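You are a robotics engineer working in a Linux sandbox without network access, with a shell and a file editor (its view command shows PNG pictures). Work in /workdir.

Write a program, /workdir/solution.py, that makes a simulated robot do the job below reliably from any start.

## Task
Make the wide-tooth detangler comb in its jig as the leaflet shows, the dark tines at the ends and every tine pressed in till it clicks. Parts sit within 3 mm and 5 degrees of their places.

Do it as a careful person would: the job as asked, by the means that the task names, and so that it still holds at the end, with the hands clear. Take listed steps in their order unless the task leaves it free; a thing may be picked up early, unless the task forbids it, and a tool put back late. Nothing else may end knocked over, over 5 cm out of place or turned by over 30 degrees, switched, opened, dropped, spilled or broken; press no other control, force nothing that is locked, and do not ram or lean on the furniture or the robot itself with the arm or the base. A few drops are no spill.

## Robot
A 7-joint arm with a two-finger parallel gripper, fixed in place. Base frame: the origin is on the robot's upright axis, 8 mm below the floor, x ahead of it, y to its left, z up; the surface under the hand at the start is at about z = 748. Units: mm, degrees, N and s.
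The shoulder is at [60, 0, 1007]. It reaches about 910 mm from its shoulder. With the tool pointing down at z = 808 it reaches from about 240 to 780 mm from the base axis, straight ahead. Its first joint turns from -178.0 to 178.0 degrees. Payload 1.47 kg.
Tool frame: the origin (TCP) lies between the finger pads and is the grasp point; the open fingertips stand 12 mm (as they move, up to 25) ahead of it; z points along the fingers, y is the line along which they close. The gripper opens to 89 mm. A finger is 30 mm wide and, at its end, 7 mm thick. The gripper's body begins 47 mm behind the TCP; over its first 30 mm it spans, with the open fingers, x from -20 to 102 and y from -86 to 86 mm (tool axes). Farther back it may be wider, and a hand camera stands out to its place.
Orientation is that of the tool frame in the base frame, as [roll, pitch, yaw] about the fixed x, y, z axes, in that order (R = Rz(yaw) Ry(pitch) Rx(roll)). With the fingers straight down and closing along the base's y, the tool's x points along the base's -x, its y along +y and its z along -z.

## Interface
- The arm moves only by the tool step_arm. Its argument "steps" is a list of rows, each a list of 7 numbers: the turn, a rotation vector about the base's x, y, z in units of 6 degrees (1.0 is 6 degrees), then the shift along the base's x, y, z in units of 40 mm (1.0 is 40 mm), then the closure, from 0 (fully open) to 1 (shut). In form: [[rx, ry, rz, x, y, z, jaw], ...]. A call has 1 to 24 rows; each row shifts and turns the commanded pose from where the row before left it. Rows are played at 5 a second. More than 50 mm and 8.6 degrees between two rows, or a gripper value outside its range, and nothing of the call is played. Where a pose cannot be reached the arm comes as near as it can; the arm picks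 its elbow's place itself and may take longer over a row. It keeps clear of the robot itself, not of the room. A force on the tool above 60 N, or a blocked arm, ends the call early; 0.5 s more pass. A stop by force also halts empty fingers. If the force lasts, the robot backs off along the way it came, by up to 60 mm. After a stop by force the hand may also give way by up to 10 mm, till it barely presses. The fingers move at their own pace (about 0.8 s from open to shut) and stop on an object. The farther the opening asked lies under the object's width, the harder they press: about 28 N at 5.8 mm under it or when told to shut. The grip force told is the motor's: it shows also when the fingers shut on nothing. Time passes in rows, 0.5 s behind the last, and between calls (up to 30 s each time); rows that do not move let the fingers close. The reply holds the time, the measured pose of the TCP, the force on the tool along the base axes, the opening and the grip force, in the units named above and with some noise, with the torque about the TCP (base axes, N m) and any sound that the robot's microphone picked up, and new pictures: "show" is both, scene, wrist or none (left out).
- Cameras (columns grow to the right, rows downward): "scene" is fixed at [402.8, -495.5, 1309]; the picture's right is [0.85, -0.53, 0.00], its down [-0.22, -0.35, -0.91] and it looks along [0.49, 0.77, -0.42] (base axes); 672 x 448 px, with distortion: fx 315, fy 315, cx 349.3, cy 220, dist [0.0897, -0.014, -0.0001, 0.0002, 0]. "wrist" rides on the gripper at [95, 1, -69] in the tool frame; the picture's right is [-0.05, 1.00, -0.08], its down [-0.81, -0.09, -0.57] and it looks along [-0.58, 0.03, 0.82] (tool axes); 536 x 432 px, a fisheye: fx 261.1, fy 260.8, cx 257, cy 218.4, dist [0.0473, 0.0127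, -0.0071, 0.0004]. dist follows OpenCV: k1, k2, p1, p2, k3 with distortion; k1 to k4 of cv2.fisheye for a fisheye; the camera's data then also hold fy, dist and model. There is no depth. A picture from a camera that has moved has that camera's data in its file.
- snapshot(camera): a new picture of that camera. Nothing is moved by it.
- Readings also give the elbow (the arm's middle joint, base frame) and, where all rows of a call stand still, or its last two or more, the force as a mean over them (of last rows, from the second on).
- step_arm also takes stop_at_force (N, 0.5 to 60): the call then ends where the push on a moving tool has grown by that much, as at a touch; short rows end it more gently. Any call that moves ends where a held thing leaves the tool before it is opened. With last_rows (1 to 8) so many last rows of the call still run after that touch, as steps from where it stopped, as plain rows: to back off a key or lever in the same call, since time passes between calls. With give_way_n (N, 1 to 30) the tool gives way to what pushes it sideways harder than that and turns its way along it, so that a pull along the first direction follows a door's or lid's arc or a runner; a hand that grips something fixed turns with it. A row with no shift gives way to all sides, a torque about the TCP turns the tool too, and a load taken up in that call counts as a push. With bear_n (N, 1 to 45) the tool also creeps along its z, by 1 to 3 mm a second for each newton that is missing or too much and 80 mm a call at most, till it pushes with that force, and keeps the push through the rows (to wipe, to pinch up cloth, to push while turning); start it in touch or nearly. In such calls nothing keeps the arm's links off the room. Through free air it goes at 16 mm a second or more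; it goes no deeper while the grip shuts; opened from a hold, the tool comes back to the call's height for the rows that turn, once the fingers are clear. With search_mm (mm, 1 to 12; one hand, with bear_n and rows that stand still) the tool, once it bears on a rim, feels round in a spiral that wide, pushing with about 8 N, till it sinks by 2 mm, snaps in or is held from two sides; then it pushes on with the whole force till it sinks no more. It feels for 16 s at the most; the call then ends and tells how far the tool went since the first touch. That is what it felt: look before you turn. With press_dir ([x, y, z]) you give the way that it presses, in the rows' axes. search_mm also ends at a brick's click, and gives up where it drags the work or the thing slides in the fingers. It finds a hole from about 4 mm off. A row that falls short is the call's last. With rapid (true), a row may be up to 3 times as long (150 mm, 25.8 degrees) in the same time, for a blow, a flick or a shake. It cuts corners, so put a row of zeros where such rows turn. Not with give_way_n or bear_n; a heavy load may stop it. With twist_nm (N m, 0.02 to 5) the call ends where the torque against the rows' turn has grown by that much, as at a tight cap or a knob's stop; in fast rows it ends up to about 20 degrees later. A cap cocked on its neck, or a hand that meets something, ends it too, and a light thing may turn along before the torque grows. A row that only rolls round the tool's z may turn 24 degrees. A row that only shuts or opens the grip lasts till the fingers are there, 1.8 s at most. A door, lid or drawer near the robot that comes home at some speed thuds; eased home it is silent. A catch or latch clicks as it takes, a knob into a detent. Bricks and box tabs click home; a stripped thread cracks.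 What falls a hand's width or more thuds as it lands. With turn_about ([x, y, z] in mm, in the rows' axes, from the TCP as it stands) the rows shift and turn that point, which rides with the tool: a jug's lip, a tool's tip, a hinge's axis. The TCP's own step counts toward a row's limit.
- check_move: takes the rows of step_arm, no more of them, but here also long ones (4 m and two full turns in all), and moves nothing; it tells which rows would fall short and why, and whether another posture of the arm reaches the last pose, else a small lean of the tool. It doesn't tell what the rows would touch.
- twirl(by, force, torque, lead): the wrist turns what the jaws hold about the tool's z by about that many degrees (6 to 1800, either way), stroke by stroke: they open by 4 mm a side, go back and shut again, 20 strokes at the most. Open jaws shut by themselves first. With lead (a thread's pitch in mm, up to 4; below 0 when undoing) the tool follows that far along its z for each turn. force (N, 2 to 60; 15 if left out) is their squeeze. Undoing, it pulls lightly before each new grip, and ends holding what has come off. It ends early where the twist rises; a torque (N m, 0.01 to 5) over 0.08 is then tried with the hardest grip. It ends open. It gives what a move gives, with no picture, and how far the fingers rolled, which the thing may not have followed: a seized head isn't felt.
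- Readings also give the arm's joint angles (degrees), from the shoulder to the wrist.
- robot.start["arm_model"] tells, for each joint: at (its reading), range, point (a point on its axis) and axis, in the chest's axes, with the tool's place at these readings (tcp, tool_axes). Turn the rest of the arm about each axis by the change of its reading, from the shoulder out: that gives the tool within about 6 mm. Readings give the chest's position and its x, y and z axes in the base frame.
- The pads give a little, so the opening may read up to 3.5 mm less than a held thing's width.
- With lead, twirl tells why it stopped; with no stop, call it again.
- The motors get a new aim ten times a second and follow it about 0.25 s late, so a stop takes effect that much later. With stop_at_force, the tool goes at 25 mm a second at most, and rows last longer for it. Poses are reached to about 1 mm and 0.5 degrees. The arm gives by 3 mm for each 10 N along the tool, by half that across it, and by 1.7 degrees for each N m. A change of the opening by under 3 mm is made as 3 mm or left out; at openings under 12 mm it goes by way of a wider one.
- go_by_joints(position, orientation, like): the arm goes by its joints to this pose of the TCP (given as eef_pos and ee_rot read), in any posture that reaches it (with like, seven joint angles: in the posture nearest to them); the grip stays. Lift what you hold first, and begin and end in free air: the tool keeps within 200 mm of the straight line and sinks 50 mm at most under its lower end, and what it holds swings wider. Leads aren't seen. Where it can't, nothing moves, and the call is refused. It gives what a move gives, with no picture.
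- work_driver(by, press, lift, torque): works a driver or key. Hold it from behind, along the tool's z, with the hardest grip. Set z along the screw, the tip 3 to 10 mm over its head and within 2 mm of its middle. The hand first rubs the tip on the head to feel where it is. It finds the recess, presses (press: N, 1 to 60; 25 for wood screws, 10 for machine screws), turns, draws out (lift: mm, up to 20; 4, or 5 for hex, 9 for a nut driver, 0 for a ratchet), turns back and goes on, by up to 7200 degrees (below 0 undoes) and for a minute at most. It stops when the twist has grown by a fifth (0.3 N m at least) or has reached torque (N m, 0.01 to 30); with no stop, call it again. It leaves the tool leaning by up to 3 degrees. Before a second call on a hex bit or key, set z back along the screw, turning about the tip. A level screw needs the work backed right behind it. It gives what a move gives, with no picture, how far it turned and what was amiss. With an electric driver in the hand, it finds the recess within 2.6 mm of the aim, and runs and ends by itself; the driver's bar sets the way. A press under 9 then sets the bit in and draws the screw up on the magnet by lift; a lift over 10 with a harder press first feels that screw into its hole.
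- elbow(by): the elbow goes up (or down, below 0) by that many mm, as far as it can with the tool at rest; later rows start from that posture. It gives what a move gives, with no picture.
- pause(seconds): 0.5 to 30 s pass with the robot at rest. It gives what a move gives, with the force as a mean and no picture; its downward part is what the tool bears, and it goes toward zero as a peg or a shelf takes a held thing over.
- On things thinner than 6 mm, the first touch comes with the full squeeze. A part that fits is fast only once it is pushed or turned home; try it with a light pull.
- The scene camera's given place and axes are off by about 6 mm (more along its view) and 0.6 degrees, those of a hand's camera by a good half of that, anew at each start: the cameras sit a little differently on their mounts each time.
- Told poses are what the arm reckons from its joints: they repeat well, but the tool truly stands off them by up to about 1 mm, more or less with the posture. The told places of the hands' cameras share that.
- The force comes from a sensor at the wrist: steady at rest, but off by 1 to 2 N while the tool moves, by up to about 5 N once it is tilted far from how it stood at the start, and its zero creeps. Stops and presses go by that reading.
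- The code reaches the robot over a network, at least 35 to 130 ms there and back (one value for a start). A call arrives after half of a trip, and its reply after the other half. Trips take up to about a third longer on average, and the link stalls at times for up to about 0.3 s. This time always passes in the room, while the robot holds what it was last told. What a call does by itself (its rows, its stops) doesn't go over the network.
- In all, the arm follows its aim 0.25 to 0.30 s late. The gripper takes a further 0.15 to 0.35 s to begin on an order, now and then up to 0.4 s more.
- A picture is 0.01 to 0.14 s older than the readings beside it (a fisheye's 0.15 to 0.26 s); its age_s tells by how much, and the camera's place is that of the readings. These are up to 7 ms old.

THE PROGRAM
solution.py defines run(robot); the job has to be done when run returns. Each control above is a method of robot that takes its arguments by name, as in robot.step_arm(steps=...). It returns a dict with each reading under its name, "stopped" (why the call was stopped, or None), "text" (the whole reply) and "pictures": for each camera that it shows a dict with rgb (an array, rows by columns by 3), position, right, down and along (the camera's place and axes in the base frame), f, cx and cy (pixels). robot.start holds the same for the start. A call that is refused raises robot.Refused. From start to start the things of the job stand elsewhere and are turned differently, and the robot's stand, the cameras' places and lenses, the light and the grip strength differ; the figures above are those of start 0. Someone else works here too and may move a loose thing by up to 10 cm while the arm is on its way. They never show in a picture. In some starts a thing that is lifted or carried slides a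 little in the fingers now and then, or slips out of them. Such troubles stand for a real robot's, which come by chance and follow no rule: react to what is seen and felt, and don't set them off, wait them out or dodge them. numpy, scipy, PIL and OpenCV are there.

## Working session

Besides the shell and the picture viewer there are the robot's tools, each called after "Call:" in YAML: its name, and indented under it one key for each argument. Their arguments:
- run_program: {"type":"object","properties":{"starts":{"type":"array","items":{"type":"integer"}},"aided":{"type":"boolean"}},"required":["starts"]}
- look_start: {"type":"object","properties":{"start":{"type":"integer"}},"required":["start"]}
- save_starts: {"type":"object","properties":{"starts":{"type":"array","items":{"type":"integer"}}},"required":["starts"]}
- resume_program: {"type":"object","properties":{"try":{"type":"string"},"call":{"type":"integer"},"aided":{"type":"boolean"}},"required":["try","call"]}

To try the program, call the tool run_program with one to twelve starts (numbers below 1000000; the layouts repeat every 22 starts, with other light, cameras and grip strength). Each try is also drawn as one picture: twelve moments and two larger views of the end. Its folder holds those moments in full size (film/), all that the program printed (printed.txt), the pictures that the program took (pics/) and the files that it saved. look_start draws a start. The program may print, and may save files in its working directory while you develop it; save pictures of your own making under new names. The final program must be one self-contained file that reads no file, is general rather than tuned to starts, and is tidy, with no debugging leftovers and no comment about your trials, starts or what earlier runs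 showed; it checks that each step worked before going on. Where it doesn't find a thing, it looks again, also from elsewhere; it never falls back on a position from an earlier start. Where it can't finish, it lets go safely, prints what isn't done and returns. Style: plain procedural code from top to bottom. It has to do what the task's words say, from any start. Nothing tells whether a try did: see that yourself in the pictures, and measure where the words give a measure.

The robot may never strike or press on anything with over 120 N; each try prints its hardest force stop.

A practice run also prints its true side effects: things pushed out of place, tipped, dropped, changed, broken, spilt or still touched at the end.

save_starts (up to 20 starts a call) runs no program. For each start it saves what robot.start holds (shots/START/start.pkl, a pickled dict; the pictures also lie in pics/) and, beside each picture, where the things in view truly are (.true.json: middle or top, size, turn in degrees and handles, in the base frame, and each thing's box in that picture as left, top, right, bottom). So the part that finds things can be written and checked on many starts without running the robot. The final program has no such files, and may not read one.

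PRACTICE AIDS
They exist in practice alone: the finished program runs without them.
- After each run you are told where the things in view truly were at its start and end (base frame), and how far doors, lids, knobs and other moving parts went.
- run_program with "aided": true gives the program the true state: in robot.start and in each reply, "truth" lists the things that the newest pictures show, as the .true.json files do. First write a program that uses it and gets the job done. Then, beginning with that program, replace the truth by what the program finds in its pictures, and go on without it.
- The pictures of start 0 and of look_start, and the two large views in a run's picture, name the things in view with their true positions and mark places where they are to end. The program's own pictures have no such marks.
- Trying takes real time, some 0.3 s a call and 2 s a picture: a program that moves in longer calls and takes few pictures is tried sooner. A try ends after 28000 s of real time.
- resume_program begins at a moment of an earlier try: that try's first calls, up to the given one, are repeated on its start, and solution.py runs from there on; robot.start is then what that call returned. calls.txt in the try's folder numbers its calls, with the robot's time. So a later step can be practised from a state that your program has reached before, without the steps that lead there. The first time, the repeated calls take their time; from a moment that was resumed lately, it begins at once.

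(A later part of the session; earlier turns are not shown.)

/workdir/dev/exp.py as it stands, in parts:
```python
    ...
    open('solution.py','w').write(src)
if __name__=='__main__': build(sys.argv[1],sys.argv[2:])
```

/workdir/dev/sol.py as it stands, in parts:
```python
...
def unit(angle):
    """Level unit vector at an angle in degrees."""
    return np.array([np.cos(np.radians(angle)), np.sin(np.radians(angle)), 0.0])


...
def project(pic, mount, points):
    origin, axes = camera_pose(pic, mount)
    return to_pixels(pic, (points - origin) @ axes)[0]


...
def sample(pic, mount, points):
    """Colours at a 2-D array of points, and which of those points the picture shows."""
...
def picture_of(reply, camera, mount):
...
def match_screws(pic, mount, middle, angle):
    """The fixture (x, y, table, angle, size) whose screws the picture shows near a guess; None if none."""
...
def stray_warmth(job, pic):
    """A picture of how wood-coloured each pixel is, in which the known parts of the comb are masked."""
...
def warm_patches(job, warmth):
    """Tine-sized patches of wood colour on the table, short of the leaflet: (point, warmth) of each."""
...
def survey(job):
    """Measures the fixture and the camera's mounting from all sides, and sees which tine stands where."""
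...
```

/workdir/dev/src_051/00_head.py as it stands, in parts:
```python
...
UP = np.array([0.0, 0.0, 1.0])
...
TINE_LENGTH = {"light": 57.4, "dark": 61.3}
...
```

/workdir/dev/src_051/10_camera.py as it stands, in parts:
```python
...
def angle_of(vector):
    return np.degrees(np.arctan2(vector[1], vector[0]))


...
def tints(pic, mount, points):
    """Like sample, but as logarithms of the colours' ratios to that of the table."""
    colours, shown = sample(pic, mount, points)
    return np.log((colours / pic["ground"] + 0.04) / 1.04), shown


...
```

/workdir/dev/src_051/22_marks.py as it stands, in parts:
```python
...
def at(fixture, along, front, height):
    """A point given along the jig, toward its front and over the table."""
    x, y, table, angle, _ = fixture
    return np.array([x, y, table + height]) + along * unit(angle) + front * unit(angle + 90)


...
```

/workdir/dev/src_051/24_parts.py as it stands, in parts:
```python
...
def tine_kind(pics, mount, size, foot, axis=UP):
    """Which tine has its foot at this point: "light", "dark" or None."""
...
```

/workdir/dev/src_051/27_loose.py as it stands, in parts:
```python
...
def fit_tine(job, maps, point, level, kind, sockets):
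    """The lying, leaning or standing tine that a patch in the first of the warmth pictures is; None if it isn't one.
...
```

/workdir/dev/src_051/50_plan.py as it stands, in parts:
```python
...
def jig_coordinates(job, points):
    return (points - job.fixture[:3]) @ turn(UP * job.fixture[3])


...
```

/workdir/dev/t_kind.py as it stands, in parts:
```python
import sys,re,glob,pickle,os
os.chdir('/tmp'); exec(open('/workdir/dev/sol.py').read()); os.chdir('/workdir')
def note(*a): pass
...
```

```bash
cd /workdir && cat src/10_camera.py src/60_survey.py src/05_dev.py; cat dev/build.sh
```

```text
# ---------------------------------------------------------------- geometry and cameras

def unit(angle):
    """Level unit vector at an angle in degrees."""
    return np.array([np.cos(np.radians(angle)), np.sin(np.radians(angle)), 0.0])


def angle_of(vector):
    return np.degrees(np.arctan2(vector[1], vector[0]))


def axis_of(pose):
    """Unit vector along a part given as (x, y, z, angle, slope)."""
    return unit(pose[3]) * np.cos(np.radians(pose[4])) + UP * np.sin(np.radians(pose[4]))


def frame_of(pose):
    return turn(UP * pose[3]) @ turn([0, -pose[4], 0])


def end_for_end(pose):
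    return pose * [1, 1, 1, 1, -1] + [0, 0, 0, 180, 0]


def wrap(angle):
    return (angle + 180.0) % 360.0 - 180.0


def turn(rotvec):
    return Rotation.from_rotvec(rotvec, degrees=True).as_matrix()


def rotvec_of(matrix):
    return Rotation.from_matrix(matrix).as_rotvec(degrees=True)


def camera_pose(pic, mount):
    """Place and axes of a picture's camera; mount is the hand camera's mounting error."""
    axes = np.array([pic["right"], pic["down"], pic["along"]]).T
    if not pic["on_hand"]:
        return np.array(pic["position"]), axes
    return pic["position"] + axes @ mount[:3], axes @ turn(mount[3:])


def to_pixels(pic, local):
    """Pixels of points given in the camera's axes, and their angles off its axis."""
    k = pic["dist"]
    across = np.hypot(local[..., 0], local[..., 1]) + 1e-9
    angle = np.arctan2(across, local[..., 2])
    if pic["model"] == "fisheye":
        t = np.minimum(angle, 1.6)
        radius = t * (1 + k[0] * t**2 + k[1] * t**4 + k[2] * t**6 + k[3] * t**8)
    else:
        t = np.tan(np.minimum(angle, 1.1))
        radius = t * (1 + k[0] * t**2 + k[1] * t**4 + k[4] * t**6)
    column = pic["cx"] + pic["f"] * radius * local[..., 0] / across
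    row = pic["cy"] + pic["fy"] * radius * local[..., 1] / across
    return np.stack([column, row], -1), np.degrees(angle)


def project(pic, mount, points):
    origin, axes = camera_pose(pic, mount)
    return to_pixels(pic, (points - origin) @ axes)[0]


def box_points(x_range, y_range, z_range, spacing=6.0):
    ticks = [np.linspace(a, b, int(abs(b - a) / spacing) + 2) for a, b in (x_range, y_range, z_range)]
    return np.stack(np.meshgrid(*ticks), -1).reshape(-1, 3)


def fingertip(gap):
    """How far ahead of the TCP the fingers end; they swing on an arc as they open."""
    return FINGERTIP - 56.6 + np.sqrt(57**2 - (max(gap, 30) / 2 - 8.5)**2)


def clear_pixels(pic, mount):
    """Mask of the pixels that show the room rather than the gripper or the lens's rim."""
    mask = np.ones(pic["rgb"].shape[:2], np.uint8)
    if pic["on_hand"]:
        half, tip = pic["gap"] / 2, fingertip(pic["gap"])
        parts = [box_points((-30, 38), (-54, 54), (-80, -53))]
        for side in (-1, 1):
            pad = box_points((-15, 15), (half, half + 8), (tip - 36, tip))
            knuckle = box_points((-17, 17), (half + 1, half + 19), (tip - 52, tip - 28))
            link = box_points((-17, 17), (14, half + 44), (-70, tip - 66))
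            parts += [part * [1, side, 1] for part in (np.vstack([pad, knuckle]), np.vstack([knuckle, link]))]
        for part in parts:
            outline = project(pic, mount, pic["tcp"] + part @ pic["tool"].T)
            cv2.fillConvexPoly(mask, cv2.convexHull(outline.round().astype(np.int32)), 0)
    return mask


def sample(pic, mount, points):
    """Colours at a 2-D array of points, and which of those points the picture shows."""
    origin, axes = camera_pose(pic, mount)
    pixels, angle = to_pixels(pic, (points - origin) @ axes)
    pixels = pixels.astype(np.float32)
    colours = cv2.remap(pic["rgb"].astype(np.float32), pixels, None, cv2.INTER_CUBIC)
    shown = cv2.remap(pic["clear"], pixels, None, cv2.INTER_NEAREST) > 0
    return np.clip(colours, 0, 255), shown & (angle < VIEW_LIMIT)


def tints(pic, mount, points):
    """Like sample, but as logarithms of the colours' ratios to that of the table."""
    colours, shown = sample(pic, mount, points)
    return np.log((colours / pic["ground"] + 0.04) / 1.04), shown


def level_grid(centre, half, step, angle=0.0):
    """Square grid of points on a level plane; its columns run along the angle."""
    ticks = np.arange(-round(half / step), round(half / step) + 1) * step
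    return centre + ticks[None, :, None] * unit(angle) + ticks[:, None, None] * unit(angle + 90)


def picture_of(reply, camera, mount):
    pic = dict(reply["pictures"][camera], on_hand=camera == "wrist", gap=reply["finger_gap"])
    pic["tcp"], pic["tool"] = pose_of(reply)
    pic["clear"] = clear_pixels(pic, mount)
    rows, columns = pic["clear"].shape
    pic["ground"] = np.median(pic["rgb"][rows // 10:rows // 2, columns // 5:-columns // 5], axis=(0, 1))
    return pic


def pose_of(reply):
    return np.array(reply["eef_pos"], float), Rotation.from_euler("xyz", reply["ee_rot"], degrees=True).as_matrix()


# ---------------------------------------------------------------- the jig and the racks

def find_fixture(job):
    """Finds the fixture, looking from elsewhere if need be; returns it with the picture that shows its screws."""
    pics = [picture_of(job.reply, camera, job.mount) for camera in ("scene", "wrist")]
    rise(job, LOOKOUT_HEIGHT)
    if abs(job.reply["joint angles"][2]) > 20:
        straighten_posture(job)
    for lookout in (None, 15, -25, -65, 50):
        if lookout is not None:
            point = np.array([*(SHOULDER + 400 * unit(lookout))[:2], LOOKOUT_HEIGHT])
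            travel(job, point, tool_axes(lookout + 80, -10), LOOKOUT_HEIGHT)
            rest(job, show="both")
            pics = [picture_of(job.reply, camera, job.mount) for camera in ("wrist", "scene")]
        for middle, angle in (guess for pic in pics for guess in guess_fixture(pic, job.mount)):
            angle = azimuth_of(middle) + (angle - azimuth_of(middle)) % 180
            for swing, distance in ((0, 380), (50, 340)):
                travel(job, *view_pose(middle + 30 * unit(angle + 90), angle + swing, -12, distance), LOOKOUT_HEIGHT)
                close_up = look(job)
                fixture = match_screws(close_up, job.mount, middle, angle)
                if fixture is not None:
                    return fixture, close_up
    raise Trouble("the jig wasn't found")


def survey(job):
    """Measures the fixture and the camera's mounting from all sides, and sees which tine stands where."""
    fixture, pic = find_fixture(job)
    pics = [pic]
    job.mount, job.fixture, errors = fit_fixture(pics, job.mount, fixture)
    job.size = job.fixture[4]
    azimuth = azimuth_of(job.fixture[:3])
    for swing, tilt, along, distance in ((40, -15, 0, 280), (45, 15, 150, 260), (100, 0, 150, 240), (160, -10, 0, 260),
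                                         (280, -10, 60, 250), (220, 15, -130, 280), (100, 0, -190, 250)):
        pics.append(look_at(job, at(job.fixture, along, 0, 0), azimuth + swing, tilt, distance))
        job.mount, job.fixture, errors = fit_fixture(pics, job.mount, job.fixture)
    note("survey", job.mount, job.fixture, len(errors), np.median(errors))  # dev
    if len(errors) < 16 or np.median(errors) > 0.8:
        raise Trouble("the jig couldn't be measured")
    job.fixture = facing_lettering(pics, job.mount, job.fixture)
    job.size = job.fixture[4]
    job.seat = np.array([*at(job.fixture, 0, 0, (JIG_FLOOR + SPINE_HEIGHT) * job.size), job.fixture[3], 0.0])
    feet = np.array([at(job.fixture, end * RACK_ALONG, slot * job.size, (RACK_TOP - PEG_LENGTH) * job.size)
                     for end in (1, -1) for slot in RACK_SLOTS])
    tines = [SimpleNamespace(foot=foot, axis=UP, kind=tine_kind(pics, job.mount, job.size, foot)) for foot in feet]
    job.racked = [tine for tine in tines if tine.kind]
    note("racked", [t.kind for t in tines])  # dev
    standing = standing_things(pics, job.mount, job.fixture)
    job.standing = standing[np.linalg.norm((standing[:, None] - feet)[..., :2], axis=-1).min(1) > 18]
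    job.slots, job.last_seen = feet, job.seat[:3]
    racks = [[end * RACK_ALONG, *RACK_BLOCK * job.size] for end in (1, -1)]
    job.blocks = np.vstack([JIG_BLOCKS * job.size, racks])
    job.leaflet = leaflet_edge(pics, job.mount, job.fixture)
    return pics


import pickle  # dev
np.set_printoptions(precision=2, suppress=True, linewidth=220, legacy="1.25")  # dev
DEV = SimpleNamespace(log=None, pics=0, calls=-1)  # dev
def note(*a):  # dev
    DEV.log = DEV.log or open("log.txt", "w")  # dev
    print("[%d]" % DEV.calls, *[round(float(x), 2) if isinstance(x, (float, np.floating)) else x for x in a], file=DEV.log, flush=True)  # dev
def dev_reply(job, r):  # dev
    DEV.calls += 1  # dev
    DEV.jl = getattr(DEV, "jl", None) or open("joints.txt", "w")  # dev
    print(DEV.calls, r["time"], r["joint angles"], job.tcp, round(heading_of(job.tool)), round(np.degrees(np.arccos(min(1, -job.tool[2, 2])))), r["finger_gap"], job.force, file=DEV.jl, flush=True)  # dev
    odd = [l for l in r["text"].split("\n") if not l.startswith(("time", "eef_pos", "ee_rot", "force", "torque", "finger_", "joint", "elbow", "chest", "mean force", "stops so far")) and "as much as was asked" not in l and not l.endswith("arm can: row 1")]  # dev
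    if odd: note("ODD", r["time"], odd, r["joint angles"], r["finger_gap"])  # dev
def dev_pic(job):  # dev
    p = picture_of(job.reply, "wrist", job.mount); p["truth"] = job.reply.get("truth")  # dev
    pickle.dump((p, {k: v for k, v in vars(job).items() if k not in ("robot", "reply")}), open("p%03d.pkl" % DEV.calls, "wb"))  # dev
def dev_true(job, point, name="tine"):  # dev
    T = [t for t in job.reply.get("truth") or [] if name in t["name"]]  # dev
    t = min(T, key=lambda t: np.linalg.norm(t["centre"] - point), default=None)  # dev
    return t and ("true", (t["centre"] - point) @ turn(UP * heading_of(job.tool)), t["tilt"], t["yaw"])  # dev
cd /workdir; cat src/*.py > dev/sol.py
if [ "$1" = final ]; then grep -v '# dev$' dev/sol.py > solution.py; else cp dev/sol.py solution.py; fi
python3 -m py_compile solution.py
```

```bash
cd /workdir && cat > dev/t_149.py <<'E'
import sys,re,glob,pickle,os,json
os.chdir('/tmp'); exec(open('/workdir/dev/sol.py').read()); os.chdir('/workdir')
def note(*a): print('   ',*a)
S=pickle.load(open('shots/149/start.pkl','rb'))
p0=picture_of(S,'wrist',np.zeros(6))
A0=np.array([p0['right'],p0['down'],p0['along']]).T; Rct=p0['tool'].T@A0; pct=(np.array(p0['position'])-p0['tcp'])@p0['tool']
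D='runs/051_start149/pics'
def load(n,gap,mount):
    d=json.load(open(f'{D}/{n:03d}_wrist.json')); d['rgb']=cv2.imread(f'{D}/{n:03d}_wrist.png')[...,::-1].copy()
    tool=np.array([d['right'],d['down'],d['along']]).T@Rct.T; tcp=np.array(d['position'])-tool@pct
    return picture_of(dict(pictures=dict(wrist=d),finger_gap=gap,eef_pos=tcp,ee_rot=Rotation.from_matrix(tool).as_euler('xyz',degrees=True)),'wrist',mount)
job=SimpleNamespace(jaw=0.0, mount=np.zeros(6), clicked=False, fixture=None, spine=None, fitted=[],holding=0.0, last_seen=None, failed_grips=[], presses=0, reply={})
if os.path.exists('dev/job149.pkl'): job=pickle.load(open('dev/job149.pkl','rb'))
else:
    seq=iter((9,11,14,17,20,22,25))
    def find_fixture(job):
        pic=load(6,88.8,job.mount); return match_screws(pic,job.mount,np.array([584,238,746.]),91.),pic
    def look_at(job,*a): return load(next(seq),88.8,job.mount)
    survey(job); job.spine=job.seat
    pickle.dump(job,open('dev/job149.pkl','wb'))
true=np.array([506,292,750.])
if __name__=='__main__':
    T=[]
    for n in (158,161,165,167,171,173,176,178,587,589,592,594,596,599,601):
        pic=load(n,22,job.mount); w=stray_warmth(job,pic)
        ps=[(p.round(),round(float(l),2)) for p,l in warm_patches(job,w) if np.linalg.norm(p-true)<70]
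        line=(true+unit(-130)*np.arange(-20,21,2.)[:,None])[None]
        print(n,pic['ground'],ps,np.median(sample(w,job.mount,line)[0]),np.median(sample(pic,job.mount,line)[0],axis=(0,1)),sample(w,job.mount,line)[1].mean())
        c=project(pic,job.mount,true)
        a=cv2.resize(cv2.getRectSubPix(pic['rgb'][...,::-1].copy(),(100,100),tuple(map(float,c))),None,fx=2,fy=2,interpolation=cv2.INTER_CUBIC)
        b=cv2.resize(cv2.getRectSubPix(w['rgb'],(100,100),tuple(map(float,c))),None,fx=2,fy=2)
        b=cv2.applyColorMap(np.clip((b+0.1)/0.6*255,0,255).astype(np.uint8),cv2.COLORMAP_JET)
        cv2.putText(a,str(n),(5,20),0,0.6,(0,0,255),2); T.append(np.hstack([a,b]))
    cv2.imwrite('dev/m_149.png',np.vstack([np.hstack(T[i:i+3]) for i in range(0,15,3)]))
E
python3 dev/t_149.py
```

```text
    survey [ 0.96  0.04 -7.46  0.28  0.13  0.07] [584.15 237.02 744.83  91.31   1.02] 44 0.279465045613834
    racked ['dark', 'light', 'dark', 'light', 'light', 'light', 'light', 'light']
    leaflet score 3.433433444135088
158 [214. 213. 213.] [(array([506., 291., 750.]), 0.25)] 0.0 [211.11 209.31 212.05] 1.0
161 [199. 197. 198.] [(array([504., 292., 750.]), 0.27)] 0.0 [179.96 178.94 179.82] 1.0
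165 [205. 202. 203.] [(array([505., 292., 750.]), 0.29)] 0.0 [179.56 179.08 181.39] 1.0
167 [213. 211. 211.] [(array([505., 291., 750.]), 0.24)] 0.0 [183.81 183.5  184.99] 1.0
171 [230. 228. 229.] [(array([507., 290., 750.]), 0.24)] 9.8414515e-05 [205.62 207.28 209.13] 1.0
173 [200. 198. 199.] [(array([505., 291., 750.]), 0.26)] 0.0 [180.33 180.74 181.66] 1.0
176 [210. 208. 209.] [(array([504., 293., 750.]), 0.29)] 0.0 [187.22 187.68 191.87] 1.0
178 [223. 221. 221.] [(array([505., 291., 750.]), 0.25)] 0.0 [193.59 193.97 193.33] 1.0
587 [204. 203. 203.] [(array([506., 291., 750.]), 0.23)] 0.00015908005 [176.6  176.07 178.43] 1.0
589 [224. 223. 224.] [(array([505., 291., 750.]), 0.26)] 0.0028906025 [186.99 186.3  192.87] 1.0
592 [213. 211. 211.] [(array([555., 329., 750.]), 0.42), (array([506., 291., 750.]), 0.25)] 0.0 [187.33 187.88 191.68] 1.0
594 [192. 189. 189.] [(array([553., 252., 750.]), 0.44), (array([552., 271., 750.]), 0.42), (array([551., 291., 750.]), 0.39), (array([551., 310., 750.]), 0.42), (array([551., 329., 750.]), 0.33), (array([505., 291., 750.]), 0.24)] 0.0 [162.5  158.16 160.53] 1.0
596 [213. 212. 212.] [(array([506., 292., 750.]), 0.27)] 0.0015972301 [185.32 184.77 185.47] 1.0
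599 [207. 206. 206.] [(array([505., 292., 750.]), 0.29)] 0.0 [182.49 182.92 184.42] 1.0
601 [219. 218. 218.] [(array([505., 291., 750.]), 0.26)] 0.0 [196.88 192.49 194.34] 1.0
```

```bash
cd /workdir && cat > dev/t_149b.py <<'E'
__name__='x'
exec(open('/workdir/dev/t_149.py').read())
job.racked=[t for k,t in enumerate(job.racked) if k!=0]
for ns in ((161,165,167),(173,176,178),(589,592,594),(596,599,601)):
    pics=[load(n,22,job.mount) for n in ns]; maps=[stray_warmth(job,p) for p in pics]
    for first in range(3):
        for point,level in warm_patches(job,maps[first]):
            if np.linalg.norm(point-true)<20:
                t=fit_tine(job,maps[first:]+maps[:first],point,level,'dark',[])
                if t is not None:
                    points = (t.foot + t.axis * job.size * np.arange(18.0, 48.0, 3.0)[:, None])[None]
                    seen=np.concatenate([a[b] for a,b in (tints(p,job.mount,points) for p in pics)]); r,g,b=seen.T
                    print(ns,tine_kind(pics,job.mount,job.size,t.foot,t.axis),np.median(r-b),np.median(r-g)/np.median(r-b),np.median(g))
E
python3 dev/t_149b.py; cat dev/t_kind.py
```

```text
    taper [2.73 2.06]
    fit tine dark [56.63 78.15  5.26] [49.56 -0.68] level 0.2673677 None
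    contrast 1.1937070999512365 [ 358. 1519.]
    taper [2.71 2.06]
    fit tine dark [56.47 77.96  5.18] [49.   -3.29] level 0.28613934 None
    contrast 1.135733265861099 [ 270. 1504.]
    taper [2.73 2.07]
    fit tine dark [56.84 78.32  5.4 ] [49.67 -1.14] level 0.24480838 None
    contrast 1.2695258848368178 [ 478. 1512.]
    taper [2.73 2.02]
    fit tine dark [56.73 77.81  5.27] [49.54 -2.13] level 0.26474836 None
    contrast 1.2146133412589752 [ 401. 1510.]
    taper [2.73 2.03]
    fit tine dark [56.53 77.91  5.53] [49.79 -2.54] level 0.29372197 None
    contrast 1.1210253461629376 [ 253. 1505.]
    taper [2.75 1.99]
    fit tine dark [56.97 78.3   5.22] [49.42 -0.99] level 0.24655831 None
    contrast 1.2740505008035787 [ 494. 1513.]
    taper [2.71 2.03]
    fit tine dark [56.7  78.23  5.87] [49.02 -5.26] level 0.26004183 None
    contrast 1.1018024965316844 [ 225. 1436.]
    taper [2.71 1.95]
    fit tine dark [57.18 78.45  5.46] [48.69 -3.96] level 0.25071365 None
    contrast 1.1424324201722622 [ 280. 1448.]
    taper [2.72 2.01]
    fit tine dark [56.76 78.57  5.45] [49.77 -4.76] level 0.24384885 None
    contrast 1.16110069948266 [ 313. 1443.]
    taper [2.75 1.92]
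    fit tine dark [56.66 78.38  5.57] [48.92 -4.16] level 0.26844692 None
    contrast 1.2152962541076953 [ 413. 1500.]
    taper [2.76 1.93]
    fit tine dark [56.76 77.93  5.26] [48.37 -2.84] level 0.28932503 None
    contrast 1.1543644261772463 [ 309. 1504.]
    taper [2.77 1.95]
    fit tine dark [56.75 78.1   5.25] [49.74 -1.67] level 0.25624394 None
    contrast 1.2642044974265225 [ 481. 1508.]
import sys,re,glob,pickle,os
os.chdir('/tmp'); exec(open('/workdir/dev/sol.py').read()); os.chdir('/workdir')
def note(*a): pass
R=[]
def feat(pics,job,foot,axis):
    points=(foot+axis*job.size*np.arange(18.,48,3)[:,None])[None]
    seen=np.concatenate([t[s] for t,s in (tints(p,job.mount,points) for p in pics)])
    if len(seen)<5: return None
    r,g,b=seen.T
    return np.median(r-b),np.median(r-g)/np.median(r-b),np.median(g)
for f in sorted(glob.glob('runs/0[2-4]*/log.txt')):
    d=os.path.dirname(f); L=open(f).read()
    ns=sorted(int(x.split('/p')[-1][:-4]) for x in glob.glob(d+'/p*.pkl'))
    ld=lambda n: pickle.load(open(d+'/p%03d.pkl'%n,'rb'))
    try:
        m=re.search(r"\[(\d+)\] racked (\[.*\])",L)
        if m and len(eval(m.group(2)))==8:
            n=int(m.group(1)); pics=[ld(k)[0] for k in ns if k<=n][-8:]; job=SimpleNamespace(**ld(min(k for k in ns if k>n))[1])
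            for t in job.racked: R.append(('rack',t.kind,d,feat(pics,job,t.foot,UP)))
        for m in re.finditer(r"\[(\d+)\] fit tine (\w+) \[([^\]]*)\] \[([^\]]*)\].*\n(?:.*\n){0,1}.*(flat ease|TAKE)",L):
            n=int(m.group(1)); P=[ld(k) for k in [k for k in ns if k<=n][-3:]]; job=SimpleNamespace(**P[-1][1])
            p=list(map(float,m.group(3).split())); a=list(map(float,m.group(4).split()))
            t=tine_at([*at(job.fixture,*p),a[0]+job.fixture[3],a[1]],job.size,m.group(2))
            R.append(('stray',m.group(2),d+':%d'%n,feat([p[0] for p in P],job,t.foot,t.axis)))
        if 'inspect' in L and '047' in d:
            P=[ld(k) for k in ns[-2:]]; job=SimpleNamespace(**P[-1][1])
            for t in job.fitted: R.append(('insp',t.kind,d,feat([p[0] for p in P],job,t.foot,UP)))
    except Exception as e: print(d,repr(e)[:80])
pickle.dump(R,open('dev/kind.pkl','wb'))
for use in ('rack','stray','insp'):
    for kind in ('dark','light'):
        S=np.array([r[3] for r in R if r[0]==use and r[1]==kind and r[3]])
        print(use,kind,len(S),*[np.percentile(S[:,c],[0,3,50,97,100]) for c in range(3)])
```

View /workdir/dev/m_149.png

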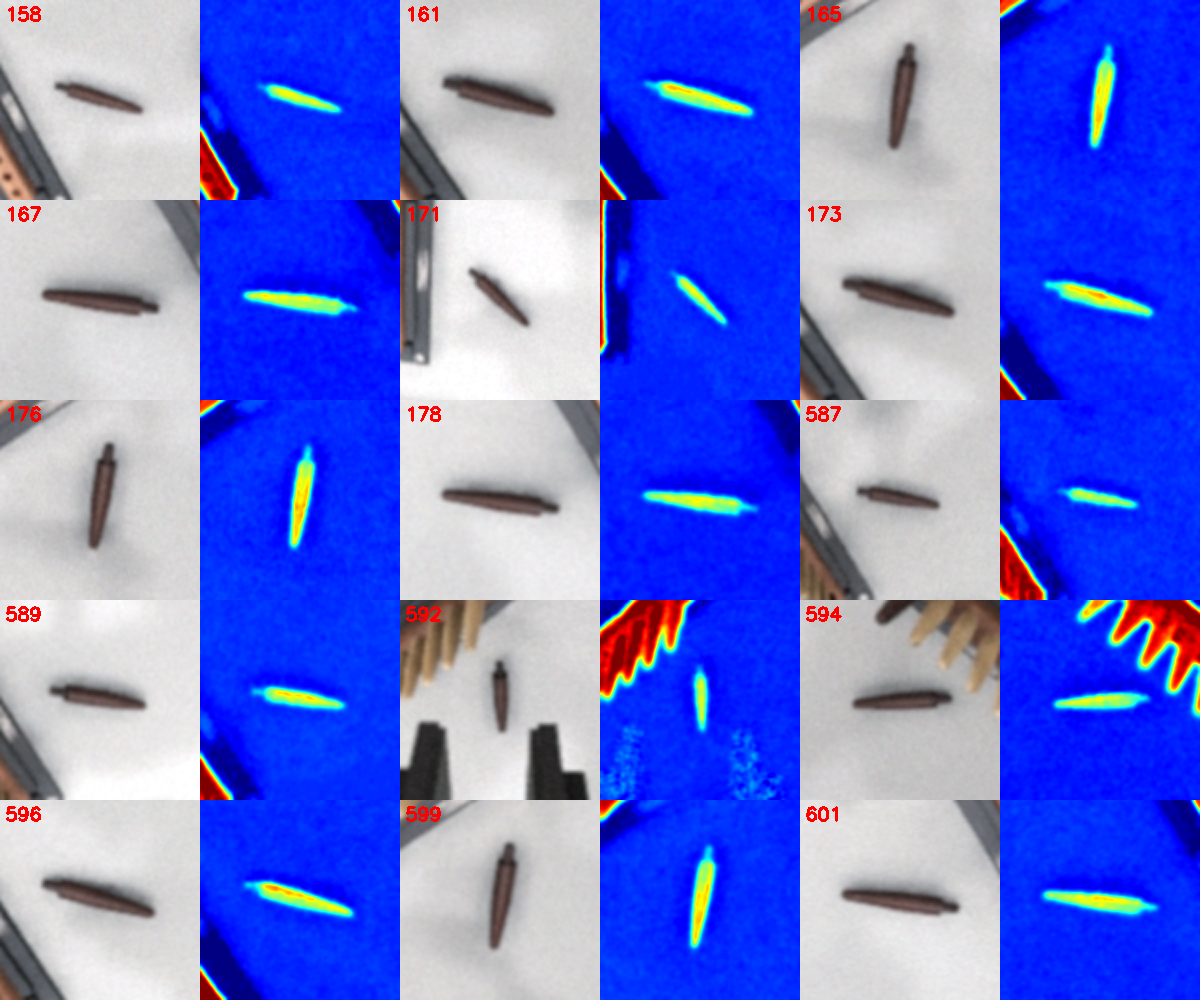

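```bash
cd /workdir && cat > dev/t_contrast.py <<'E'
import re,glob,numpy as np
R=[]
for f in sorted(glob.glob('runs/0*/log.txt')):
    L=open(f).read()
    for m in re.finditer(r"\[(\d+)\] fit tine (\w+) \[([^\]]*)\] \[([^\]]*)\] level (\S+) (.*)\n\[\d+\] contrast (\S+) \[([^\]]*)\]",L):
        p=np.array(m.group(3).split(),float); a=np.array(m.group(4).split(),float); inner=np.array(m.group(8).split(),float)
        t=re.search(r"array\(\[([^\]]*)\]",m.group(6)); d=np.linalg.norm(np.array(t.group(1).split(','),float)) if t else np.nan
        R.append((f.split('/')[1],int(m.group(1)),m.group(2),p,a,float(m.group(5)),d,float(m.group(7)),(inner[0]-40)/max(inner[1],1),inner[1]))
print(len(R))
for r in sorted(R,key=lambda r:(r[2],r[8])):
    if r[7]>0.75 and (r[8]<0.45 or r[7]<1.1 or r[6]>8): print(r[0],r[1],r[2],r[3].round(),r[4].round(),'lev',r[5],'err %.1f contrast %.2f fill %.2f area %d'%r[6:])
for k in('dark','light'):
    S=np.array([r[7:9] for r in R if r[2]==k and r[6]<6]); print(k,len(S),np.percentile(S,[0,5,50],axis=0).T.round(2))
E
python3 dev/t_contrast.py; sed -n 1,200p src/26_held.py
```

```text
529
029_start22 92 dark [196. 171.   6.] [-32.  -0.] lev 0.39 err 1.3 contrast 1.25 fill 0.29 area 1463
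029_start24 101 dark [-200.   21.   35.] [-66. -90.] lev 0.26 err 2.3 contrast 1.25 fill 0.34 area 1095
043_start36 735 dark [31. 51.  5.] [ 6. -2.] lev 0.29 err 4.2 contrast 1.27 fill 0.34 area 1597
041_start43 88 dark [150.  55.   5.] [ 4. -1.] lev 0.39 err 1.7 contrast 1.30 fill 0.35 area 1642
044_start110 104 dark [119.  55.   5.] [ 5. -5.] lev 0.33 err nan contrast 1.30 fill 0.36 area 1433
029_start25 154 dark [ 52. 105.   5.] [119.  -1.] lev 0.28 err 1.8 contrast 1.31 fill 0.37 area 1556
029_start22 797 dark [62. 74.  5.] [39. -2.] lev 0.32 err 1.5 contrast 1.32 fill 0.38 area 1543
029_start22 228 dark [  61. -129.    6.] [ 6. -5.] lev 0.33 err 2.5 contrast 1.35 fill 0.39 area 1571
044_start116 436 dark [-60. 104.   5.] [-2. -2.] lev 0.29 err nan contrast 1.33 fill 0.39 area 1599
029_start22 244 dark [  61. -129.    6.] [ 6. -4.] lev 0.32 err 2.7 contrast 1.36 fill 0.39 area 1585
035_start22 18 dark [  61. -129.    6.] [ 6. -4.] lev 0.32 err 2.5 contrast 1.36 fill 0.39 area 1580
043_start38 113 dark [40. 42.  5.] [-14.  -1.] lev 0.3 err 2.7 contrast 1.34 fill 0.40 area 1316
029_start25 228 dark [126. 110.   6.] [37. -2.] lev 0.31 err 1.4 contrast 1.34 fill 0.40 area 1615
029_start24 180 dark [ 0. 77.  6.] [26. -1.] lev 0.3 err 2.9 contrast 1.32 fill 0.41 area 1625
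029_start22 212 dark [  60. -129.    6.] [ 6. -5.] lev 0.32 err 2.3 contrast 1.38 fill 0.42 area 1575
035_start22 59 dark [  63. -103.    6.] [ 9. -5.] lev 0.32 err 2.2 contrast 1.37 fill 0.42 area 1550
029_start25 193 dark [ 61. 107.   5.] [44. -2.] lev 0.29 err 1.3 contrast 1.34 fill 0.42 area 1618
029_start22 271 dark [  61. -129.    5.] [ 7. -4.] lev 0.32 err 2.6 contrast 1.39 fill 0.43 area 1574
026_start18 344 dark [71. 52.  5.] [ 2. -2.] lev 0.34 err 1.3 contrast 1.37 fill 0.43 area 1433
044_start108 87 dark [99. 89.  5.] [115.  -0.] lev 0.32 err nan contrast 1.38 fill 0.43 area 1491
029_start22 760 dark [  60. -129.    6.] [ 7. -6.] lev 0.33 err 2.0 contrast 1.39 fill 0.44 area 1547
026_start19 128 dark [33. 61.  6.] [15. -1.] lev 0.3 err 2.1 contrast 1.38 fill 0.44 area 1739
043_start36 780 dark [62. 76.  6.] [40. -3.] lev 0.24 err 4.3 contrast 1.34 fill 0.44 area 1655
035_start22 103 dark [63. 73.  6.] [51. -2.] lev 0.34 err 3.0 contrast 1.38 fill 0.44 area 1550
029_start25 118 dark [72. 67.  5.] [171.  -1.] lev 0.27 err 1.4 contrast 1.37 fill 0.45 area 1527
029_start25 612 light [21. -1.  4.] [348.   0.] lev 0.35 err 38.5 contrast 0.89 fill -40.00 area 0
029_start25 632 light [23.  0.  4.] [552.   0.] lev 0.38 err 39.9 contrast 0.88 fill -40.00 area 0
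036_start28 464 light [72. -1.  4.] [-12.   0.] lev 0.44 err nan contrast 0.90 fill -40.00 area 0
036_start28 518 light [45. -1.  4.] [-11.   0.] lev 0.46 err nan contrast 0.90 fill -40.00 area 0
036_start28 621 light [61. -3.  4.] [186.   0.] lev 0.46 err nan contrast 0.92 fill -40.00 area 0
036_start28 777 light [53.  1.  4.] [167.   0.] lev 0.44 err nan contrast 0.89 fill -40.00 area 0
037_start28 12 light [ 5. -2.  4.] [3. 0.] lev 0.44 err 46.4 contrast 0.88 fill -40.00 area 0
041_start38 614 light [70. -1.  4.] [189.  -0.] lev 0.46 err 41.1 contrast 0.90 fill -40.00 area 0
041_start38 614 light [69. -2.  4.] [-8.  0.] lev 0.49 err 41.1 contrast 0.90 fill -40.00 area 0
041_start38 614 light [47. -3. 31.] [ 87. -96.] lev 0.38 err 17.3 contrast 0.96 fill -0.07 area 42
036_start28 725 light [27.  7. 19.] [159.  35.] lev 0.47 err nan contrast 0.78 fill 0.06 area 63
036_start28 672 light [27. 10. 22.] [-11. -43.] lev 0.47 err nan contrast 0.84 fill 0.25 area 111
029_start24 552 light [ 13. -10.  28.] [360.   4.] lev 0.5 err 95.0 contrast 1.31 fill 0.28 area 112
029_start24 421 light [-383.    2.   45.] [ 86. -90.] lev 0.39 err 183.7 contrast 0.77 fill 0.30 area 933
036_start28 828 light [28. 10. 20.] [-14. -40.] lev 0.4 err nan contrast 0.86 fill 0.31 area 103
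029_start24 559 light [112.  -1.  31.] [ 27. -69.] lev 0.59 err 34.6 contrast 0.81 fill 0.32 area 324
037_start28 256 light [-285.  -21.   47.] [ 14. -72.] lev 0.42 err 301.8 contrast 0.78 fill 0.34 area 861
036_start28 930 light [28. 10. 22.] [-13. -42.] lev 0.42 err nan contrast 0.85 fill 0.35 area 109
029_start25 620 light [-240.   -3.   44.] [ 37. -69.] lev 0.44 err 44.5 contrast 0.78 fill 0.35 area 828
037_start28 71 light [26. 10. 23.] [-15. -47.] lev 0.41 err 29.1 contrast 0.84 fill 0.37 area 111
029_start24 552 light [106. -33.  25.] [270.  -0.] lev 0.42 err 2.4 contrast 1.13 fill 0.37 area 1138
029_start24 552 light [93. -1. 14.] [ 8. 23.] lev 0.58 err 35.7 contrast 0.81 fill 0.39 area 127
037_start28 242 light [-287.  -18.   47.] [ 55. -67.] lev 0.44 err 303.5 contrast 0.76 fill 0.43 area 861
029_start24 373 light [99. -2. 12.] [190. -20.] lev 0.57 err 47.8 contrast 0.87 fill 0.47 area 335
029_start24 421 light [-382.    3.   44.] [344. -87.] lev 0.27 err 182.9 contrast 0.79 fill 0.48 area 908
029_start25 620 light [-241.   -3.   44.] [ 42. -69.] lev 0.35 err 44.9 contrast 0.79 fill 0.50 area 836
029_start24 366 light [106.   2.  23.] [160. -47.] lev 0.35 err 36.4 contrast 0.76 fill 0.62 area 430
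029_start24 400 light [115.  -3.  30.] [-36. -93.] lev 0.42 err 29.8 contrast 0.88 fill 0.63 area 457
029_start24 366 light [114.   2.  38.] [  5. -77.] lev 0.4 err 22.3 contrast 0.76 fill 0.69 area 588
029_start24 1350 light [72. 18. 24.] [184.  -4.] lev 0.57 err 25.3 contrast 0.96 fill 0.73 area 928
037_start28 295 light [ 152. -174.   39.] [175. -13.] lev 0.28 err 120.9 contrast 0.82 fill 0.85 area 1614
037_start28 315 light [ 148. -174.   39.] [176. -16.] lev 0.27 err 122.1 contrast 0.86 fill 0.86 area 1567
037_start28 315 light [ 145. -174.   37.] [-6. 11.] lev 0.27 err 123.6 contrast 0.87 fill 0.86 area 1559
dark 32 [[1.25 1.26 1.37]
 [0.29 0.34 0.43]]
light 315 [[1.13 1.33 1.43]
 [0.37 0.56 0.66]]
def measure_foot(pic, mount, size, held):
    """Where the held tine's foot shows against the table: mm beside and below the expected place, or None."""
    step, side = 0.15, np.array([0.0, 1.0, 0.0])
    below, beside = np.arange(-22, 22, step), np.arange(-33, 34) * step
    points = held.foot - below[:, None, None] * held.axis + beside[None, :, None] * side
    tint, _ = tints(pic, mount, pic["tcp"] + points @ pic["tool"].T)
    table_like = np.exp(np.minimum(tint[..., 2] - tint[..., 0] if held.kind == "light" else tint[..., 2], 0))
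    reach = round(1.5 / step)
    edge = np.r_[np.ones(reach), 0, -np.ones(reach)] / reach
    rise_at = np.convolve(table_like[:, abs(beside) < 1.3].mean(1), edge, "same")
    rise_at[:4 * reach] = rise_at[-2 * reach:] = 0
    end = rise_at.argmax()
    note("foot edge", rise_at[end])  # dev
    if rise_at[end] < 0.06:
        return None
    across = table_like[end - 3 * reach:end - reach].mean(0)
    centres = np.arange(-1.5, 1.5, 0.05)
    rim = np.linspace(0.1, 1.1, 6)
    contrast = sum(np.interp(centres[:, None] + sign * (PEG_RADIUS * size + rim), beside, across)
                   - np.interp(centres[:, None] + sign * (PEG_RADIUS * size - rim), beside, across) for sign in (-1, 1))
    return centres[contrast.sum(1).argmax()], below[end]
```

```bash
cd /workdir && cat >> dev/t_contrast.py <<'E'
print('smallest wood of true fits',sorted(round(r[8]*r[9]+40) for r in R if r[6]<6)[:8])
print('contrast>1 with little wood',[(r[0],r[1],round(r[6],1),round(r[8]*r[9]+40),r[9]) for r in R if r[7]>1 and r[8]*r[9]+40<330])
E
python3 dev/t_contrast.py | tail -2
cat > dev/t_dark.py <<'E'
__name__='x'
exec(open('/workdir/dev/t_149.py').read())
C=[]
def note(*a):
    if a[0]=='contrast': C.append((a[1],a[2]))
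cases=[]
j149=job; j149.racked=j149.racked[1:]
for ns in ((161,165,167),(589,592,594),(596,599,601)):
    cases.append(('149:%d'%ns[0],j149,[load(n,22,j149.mount) for n in ns],true,true))
for f in sorted(glob.glob('runs/0*/log.txt')):
    d=os.path.dirname(f); L=open(f).read(); done=set()
    ns=sorted(int(x.split('/p')[-1][:-4]) for x in glob.glob(d+'/p*.pkl'))
    for m in re.finditer(r"\[(\d+)\] fit tine dark \[([^\]]*)\] \[([^\]]*)\] level (\S+) (.*)\n\[\d+\] contrast (\S+)",L):
        n=int(m.group(1))
        if n in done or not ns: continue
        done.add(n)
        P=[pickle.load(open(d+'/p%03d.pkl'%k,'rb')) for k in [k for k in ns if k<=n][-3:]]; jb=SimpleNamespace(**P[-1][1]); jb.reply={}
        if not hasattr(jb,'leaflet') or len(P)<3: continue
        p=at(jb.fixture,*map(float,m.group(2).split()))
        T=[np.array(t['centre']) for t in P[-1][0].get('truth') or [] if 'tine' in t['name']]
        cases.append((d[5:]+':%d'%n,jb,[x[0] for x in P],p,min(T,key=lambda t:np.linalg.norm(t-p)) if T else p*np.nan))
for name,jb,pics,p,tr in cases:
    try:
        maps=[stray_warmth(jb,x) for x in pics]
        point,level=min(warm_patches(jb,maps[0]),key=lambda x:np.linalg.norm(x[0]-p))
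    except Exception as e: print(name,repr(e)[:50]); continue
    out=[]
    for fac in (1,0.8,0.65):
        so=stands_out
        def stands_out(*a): so(*a); return True
        t=fit_tine(jb,maps,point,level*fac,'dark',[]); stands_out=so
        mid=t.foot+t.axis*TINE_LENGTH['dark']*jb.size/2; e=tr-mid; side=np.cross(UP,t.axis)
        out.append('c%.2f f%.2f e(%4.1f %4.1f %4.1f) a%4d s%3d'%(C[-1][0],(C[-1][1][0]-40)/C[-1][1][1],e@t.axis,e@side,e[2],angle_of(t.axis),np.degrees(np.arcsin(t.axis[2]))))
    print('%-16s'%name,jig_coordinates(jb,p).round(),' | '.join(out),flush=True)
E
timeout 550 python3 dev/t_dark.py
```

```text
smallest wood of true fits [209, 218, 229, 410, 430, 446, 446, 447]
contrast>1 with little wood [('029_start24', 552, np.float64(95.0), 71, np.float64(112.0)), ('036_start28', 464, nan, 219, np.float64(249.0)), ('036_start28', 518, nan, 242, np.float64(281.0)), ('036_start28', 570, nan, 231, np.float64(273.0)), ('036_start28', 621, nan, 216, np.float64(256.0)), ('036_start28', 672, nan, 220, np.float64(254.0)), ('036_start28', 725, nan, 223, np.float64(258.0)), ('036_start28', 777, nan, 229, np.float64(263.0)), ('036_start28', 828, nan, 210, np.float64(234.0)), ('036_start28', 879, nan, 220, np.float64(248.0)), ('036_start28', 930, nan, 208, np.float64(235.0)), ('037_start28', 12, np.float64(2.8), 229, np.float64(285.0)), ('037_start28', 71, np.float64(2.5), 218, np.float64(261.0)), ('037_start28', 127, np.float64(3.6), 209, np.float64(233.0))]
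149:161          [57. 77.  5.] c1.19 f0.21 e(-0.9 -0.9 -0.1) a 140 s  0 | c1.35 f0.38 e(-0.5 -0.8 -0.2) a 141 s -4 | c1.45 f0.49 e(-1.3 -0.8 -0.2) a 141 s -2
149:589          [57. 77.  5.] c1.10 f0.13 e(-0.9 -0.9 -0.7) a 140 s -5 | c1.27 f0.31 e(-1.9 -0.8 -0.1) a 140 s -4 | c1.37 f0.42 e(-1.3 -0.8 -0.1) a 140 s -4
149:596          [57. 77.  5.] c1.22 f0.25 e(-1.1 -1.1 -0.4) a 140 s -4 | c1.38 f0.42 e(-0.4 -0.7 -0.2) a 140 s -1 | c1.47 f0.52 e(-1.4 -0.8 -0.4) a 139 s -1
026_start18:344  [71. 52.  5.] c1.37 f0.44 e(-1.0 -0.3 -0.8) a  85 s -4 | c1.52 f0.60 e(-0.7 -0.1 -1.0) a  85 s -1 | c1.59 f0.69 e(-0.6 -0.1 -1.1) a  85 s -1
026_start18:383  [ 59. 110.   5.] c1.40 f0.46 e(-0.3  1.0 -0.9) a -79 s  0 | c1.53 f0.60 e(-0.5  0.9 -0.9) a -80 s  0 | c1.60 f0.68 e(-0.4  1.0 -0.9) a -79 s  0
026_start19:128  [33. 61.  6.] c1.40 f0.46 e(-1.7  0.6  0.3) a 106 s -1 | c1.56 f0.63 e(-1.7  0.7  0.4) a 106 s -1 | c1.64 f0.72 e(-1.2  0.7 -0.0) a 106 s  0
026_start19:166  [60. 76.  6.] c1.40 f0.46 e(-0.7  0.5 -0.0) a 130 s  0 | c1.55 f0.63 e(-1.0  0.4  0.5) a 129 s  0 | c1.62 f0.71 e(-1.2  0.4  0.2) a 129 s  0
029_start22:92   [196. 171.   6.] c1.23 f0.28 e(-2.1  0.0  0.3) a  58 s -3 | c1.44 f0.49 e(-1.1  0.3  0.1) a  57 s  0 | c1.54 f0.60 e(-0.8  0.1  0.5) a  57 s  0
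029_start22:131  [ 60. 108.   5.] c1.46 f0.52 e(-0.4  0.4  0.3) a 140 s  0 | c1.56 f0.64 e(-1.1  0.5  0.3) a 140 s  0 | c1.62 f0.72 e(-1.1  0.5  0.3) a 140 s  0
029_start22:212  [  60. -129.    6.] c1.38 f0.41 e(-2.6  0.1  0.3) a  96 s -2 | c1.53 f0.58 e(-2.6  0.2  0.4) a  95 s -4 | c1.63 f0.68 e(-2.5  0.2  0.4) a  96 s -1
029_start22:228  [  61. -129.    6.] c1.37 f0.41 e(-2.7  0.3  0.2) a  95 s -4 | c1.53 f0.58 e(-2.2  0.4  0.3) a  96 s -4 | c1.62 f0.67 e(-2.2  0.4  0.3) a  95 s -3
029_start22:244  [  61. -129.    6.] c1.38 f0.41 e(-2.2  0.2  0.3) a  96 s -5 | c1.53 f0.58 e(-2.8  0.3  0.2) a  95 s -4 | c1.61 f0.67 e(-2.7  0.2  0.1) a  96 s -4
029_start22:271  [  61. -129.    5.] c1.39 f0.42 e(-2.2  0.1  0.3) a  96 s -4 | c1.54 f0.58 e(-2.4  0.3  0.2) a  96 s -4 | c1.62 f0.67 e(-2.4  0.3  0.3) a  96 s -2
029_start22:760  [  60. -129.    6.] c1.40 f0.44 e(-1.8  0.2  0.2) a  96 s -2 | c1.55 f0.60 e(-2.4  0.1  0.3) a  96 s -3 | c1.62 f0.69 e(-2.4  0.2  0.3) a  96 s -4
029_start22:797  [62. 74.  5.] c1.31 f0.38 e(-1.3 -0.3  0.2) a 129 s -2 | c1.49 f0.57 e(-1.9 -0.2  0.4) a 129 s  0 | c1.57 f0.67 e(-1.3 -0.3  0.3) a 129 s -1
029_start24:101  [-200.   21.   35.] c1.26 f0.35 e( 0.3  0.0  0.2) a-114 s 87 | c1.37 f0.47 e(-0.6 -0.0 -0.6) a -15 s 88 | c1.44 f0.55 e(-1.5  0.0 -1.6) a-120 s 87
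029_start24:142  [-38.  81.   6.] c1.44 f0.54 e( 0.4 -0.0 -0.9) a -72 s  1 | c1.56 f0.68 e( 0.1  0.0 -0.7) a -72 s  0 | c1.60 f0.75 e(-0.4  0.0 -0.6) a -72 s  0
029_start24:180  [ 0. 77.  6.] c1.31 f0.39 e(-2.1  0.2 -1.4) a 110 s -1 | c1.49 f0.60 e(-1.7 -0.0 -1.4) a 110 s -1 | c1.58 f0.70 e(-1.7  0.1 -1.6) a 110 s -1
029_start25:118  [72. 67.  5.] c1.38 f0.45 e(-0.4  0.4  1.1) a 176 s  0 | c1.53 f0.62 e( 0.6  0.4  1.2) a 177 s  0 | c1.61 f0.72 e( 0.2  0.4  1.3) a 176 s  0
029_start25:154  [ 52. 105.   5.] c1.31 f0.37 e(-0.8  0.0  1.1) a 124 s  0 | c1.48 f0.56 e( 0.0 -0.1  1.3) a 124 s  0 | c1.58 f0.68 e(-0.6 -0.1  1.3) a 124 s  0
029_start25:193  [ 61. 107.   5.] c1.33 f0.41 e(-0.5 -0.3  1.2) a  50 s  0 | c1.49 f0.60 e(-0.2 -0.3  1.1) a  50 s -1 | c1.57 f0.69 e(-0.3 -0.2  1.3) a  50 s -2
029_start25:228  [126. 110.   6.] c1.37 f0.43 e(-0.8 -0.5  0.8) a  43 s -2 | c1.52 f0.59 e(-0.7 -0.4  0.4) a  43 s -1 | c1.58 f0.68 e(-0.5 -0.3  0.4) a  42 s -1
029_start25:930  [-13.  70.   5.] c1.47 f0.56 e(-0.9 -0.4  1.2) a  29 s -2 | c1.57 f0.67 e(-0.7 -0.4  1.2) a  29 s -1 | c1.62 f0.74 e(-0.7 -0.3  0.8) a  29 s  0
035_start22:18   [  61. -129.    6.] c1.37 f0.40 e(-2.7  0.1  0.3) a  96 s -4 | c1.52 f0.57 e(-2.7  0.1  0.3) a  95 s -4 | c1.61 f0.67 e(-2.1  0.2  0.3) a  95 s -3
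035_start22:59   [  63. -103.    6.] c1.38 f0.42 e(-1.8 -0.2  0.2) a  98 s -1 | c1.53 f0.58 e(-1.8  0.0  0.1) a  99 s  0 | c1.62 f0.68 e(-1.8 -0.0  0.0) a  98 s -1
035_start22:103  [63. 73.  6.] c1.38 f0.44 e(-2.3  0.2  0.1) a 140 s  0 | c1.50 f0.58 e(-2.2  0.2  0.1) a 140 s  0 | c1.57 f0.67 e(-2.4  0.2 -0.1) a 140 s -1
036_start30:555  [-99.  57.   6.] c1.45 f0.52 e( nan  nan  nan) a  14 s -1 | c1.56 f0.65 e( nan  nan  nan) a  14 s  0 | c1.62 f0.73 e( nan  nan  nan) a  14 s  0
036_start30:593  [-46.  83.   5.] c1.41 f0.48 e( nan  nan  nan) a  19 s -1 | c1.54 f0.63 e( nan  nan  nan) a  19 s -1 | c1.61 f0.72 e( nan  nan  nan) a  19 s -1
041_start43:88   [150.  55.   5.] c1.30 f0.35 e(-1.6  0.5 -0.4) a  87 s  0 | c1.50 f0.56 e(-1.7  0.4 -0.4) a  87 s  0 | c1.62 f0.70 e(-1.5  0.5 -0.5) a  86 s  0
041_start43:133  [60. 74.  5.] c1.40 f0.46 e(-0.7 -0.0 -0.2) a 130 s  0 | c1.58 f0.65 e(-0.5 -0.1 -0.2) a 130 s  0 | c1.66 f0.75 e(-0.5 -0.1 -0.4) a 130 s  0
043_start36:735  [31. 51.  5.] c1.27 f0.34 e(-4.0  1.0 -0.3) a  95 s -1 | c1.40 f0.50 e(-2.9  0.9 -0.8) a  95 s -2 | c1.48 f0.58 e(-3.1  0.8 -0.9) a  95 s  0
043_start36:780  [62. 76.  6.] c1.34 f0.44 e(-3.6  1.3 -1.7) a 129 s -2 | c1.44 f0.55 e(-3.1  1.5 -1.8) a 129 s -1 | c1.50 f0.64 e(-2.7  1.3 -2.0) a 129 s -1
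043_start38:113  [40. 42.  5.] c1.34 f0.40 e(-2.5 -0.9  0.6) a  70 s -1 | c1.50 f0.58 e(-2.4 -0.9  0.7) a  70 s  0 | c1.59 f0.68 e(-2.2 -1.0  0.7) a  70 s  0
043_start38:156  [61. 72.  5.] c1.44 f0.53 e(-1.6 -0.1  0.6) a 119 s  0 | c1.57 f0.69 e(-1.8  0.0  0.7) a 120 s  0 | c1.62 f0.77 e(-1.9 -0.0  0.8) a 120 s  0
043_start38:1049 [134.  56.   5.] c1.43 f0.51 e(-2.3 -0.7  0.7) a  91 s  0 | c1.56 f0.66 e(-1.5 -0.7  0.7) a  91 s -1 | c1.62 f0.74 e(-1.8 -0.6  0.7) a  91 s -1
043_start38:1092 [60. 75.  5.] c1.48 f0.60 e(-1.1  0.5  0.6) a 139 s  0 | c1.57 f0.73 e(-1.3  0.4  0.7) a 139 s  0 | c1.60 f0.79 e(-1.3  0.5  0.5) a 139 s  0
044_start108:87  [99. 89.  5.] c1.38 f0.43 e( nan  nan  nan) a-161 s  0 | c1.55 f0.63 e( nan  nan  nan) a-161 s -1 | c1.63 f0.73 e( nan  nan  nan) a-161 s  0
044_start108:131 [ 60. 110.   5.] c1.46 f0.54 e( nan  nan  nan) a -80 s -1 | c1.59 f0.70 e( nan  nan  nan) a -80 s -1 | c1.66 f0.78 e( nan  nan  nan) a -80 s  0
044_start110:104 [119.  55.   5.] c1.30 f0.36 e( nan  nan  nan) a  94 s -4 | c1.48 f0.55 e( nan  nan  nan) a  94 s  1 | c1.57 f0.65 e( nan  nan  nan) a  94 s  0
044_start110:145 [60. 74.  5.] c1.38 f0.46 e( nan  nan  nan) a 140 s  0 | c1.52 f0.62 e( nan  nan  nan) a 139 s -1 | c1.59 f0.71 e( nan  nan  nan) a 140 s  0
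044_start114:503 [38. 49.  6.] c1.40 f0.47 e( nan  nan  nan) a  41 s -2 | c1.55 f0.64 e( nan  nan  nan) a  42 s -1 | c1.61 f0.72 e( nan  nan  nan) a  41 s  0
044_start114:548 [61. 76.  5.] c1.46 f0.57 e( nan  nan  nan) a  99 s -1 | c1.56 f0.69 e( nan  nan  nan) a  99 s  0 | c1.60 f0.75 e( nan  nan  nan) a  99 s  0
044_start114:586 [65. 84.  5.] c1.48 f0.57 e( nan  nan  nan) a  98 s -1 | c1.57 f0.68 e( nan  nan  nan) a  98 s -1 | c1.62 f0.75 e( nan  nan  nan) a  98 s  0
044_start116:393 [-97. 129.   6.] c1.42 f0.52 e( nan  nan  nan) a 156 s  0 | c1.55 f0.69 e( nan  nan  nan) a 156 s  0 | c1.61 f0.77 e( nan  nan  nan) a 156 s  0
044_start116:436 [-60. 104.   5.] c1.33 f0.39 e( nan  nan  nan) a  90 s -2 | c1.52 f0.59 e( nan  nan  nan) a  89 s -1 | c1.61 f0.70 e( nan  nan  nan) a  90 s -1
```

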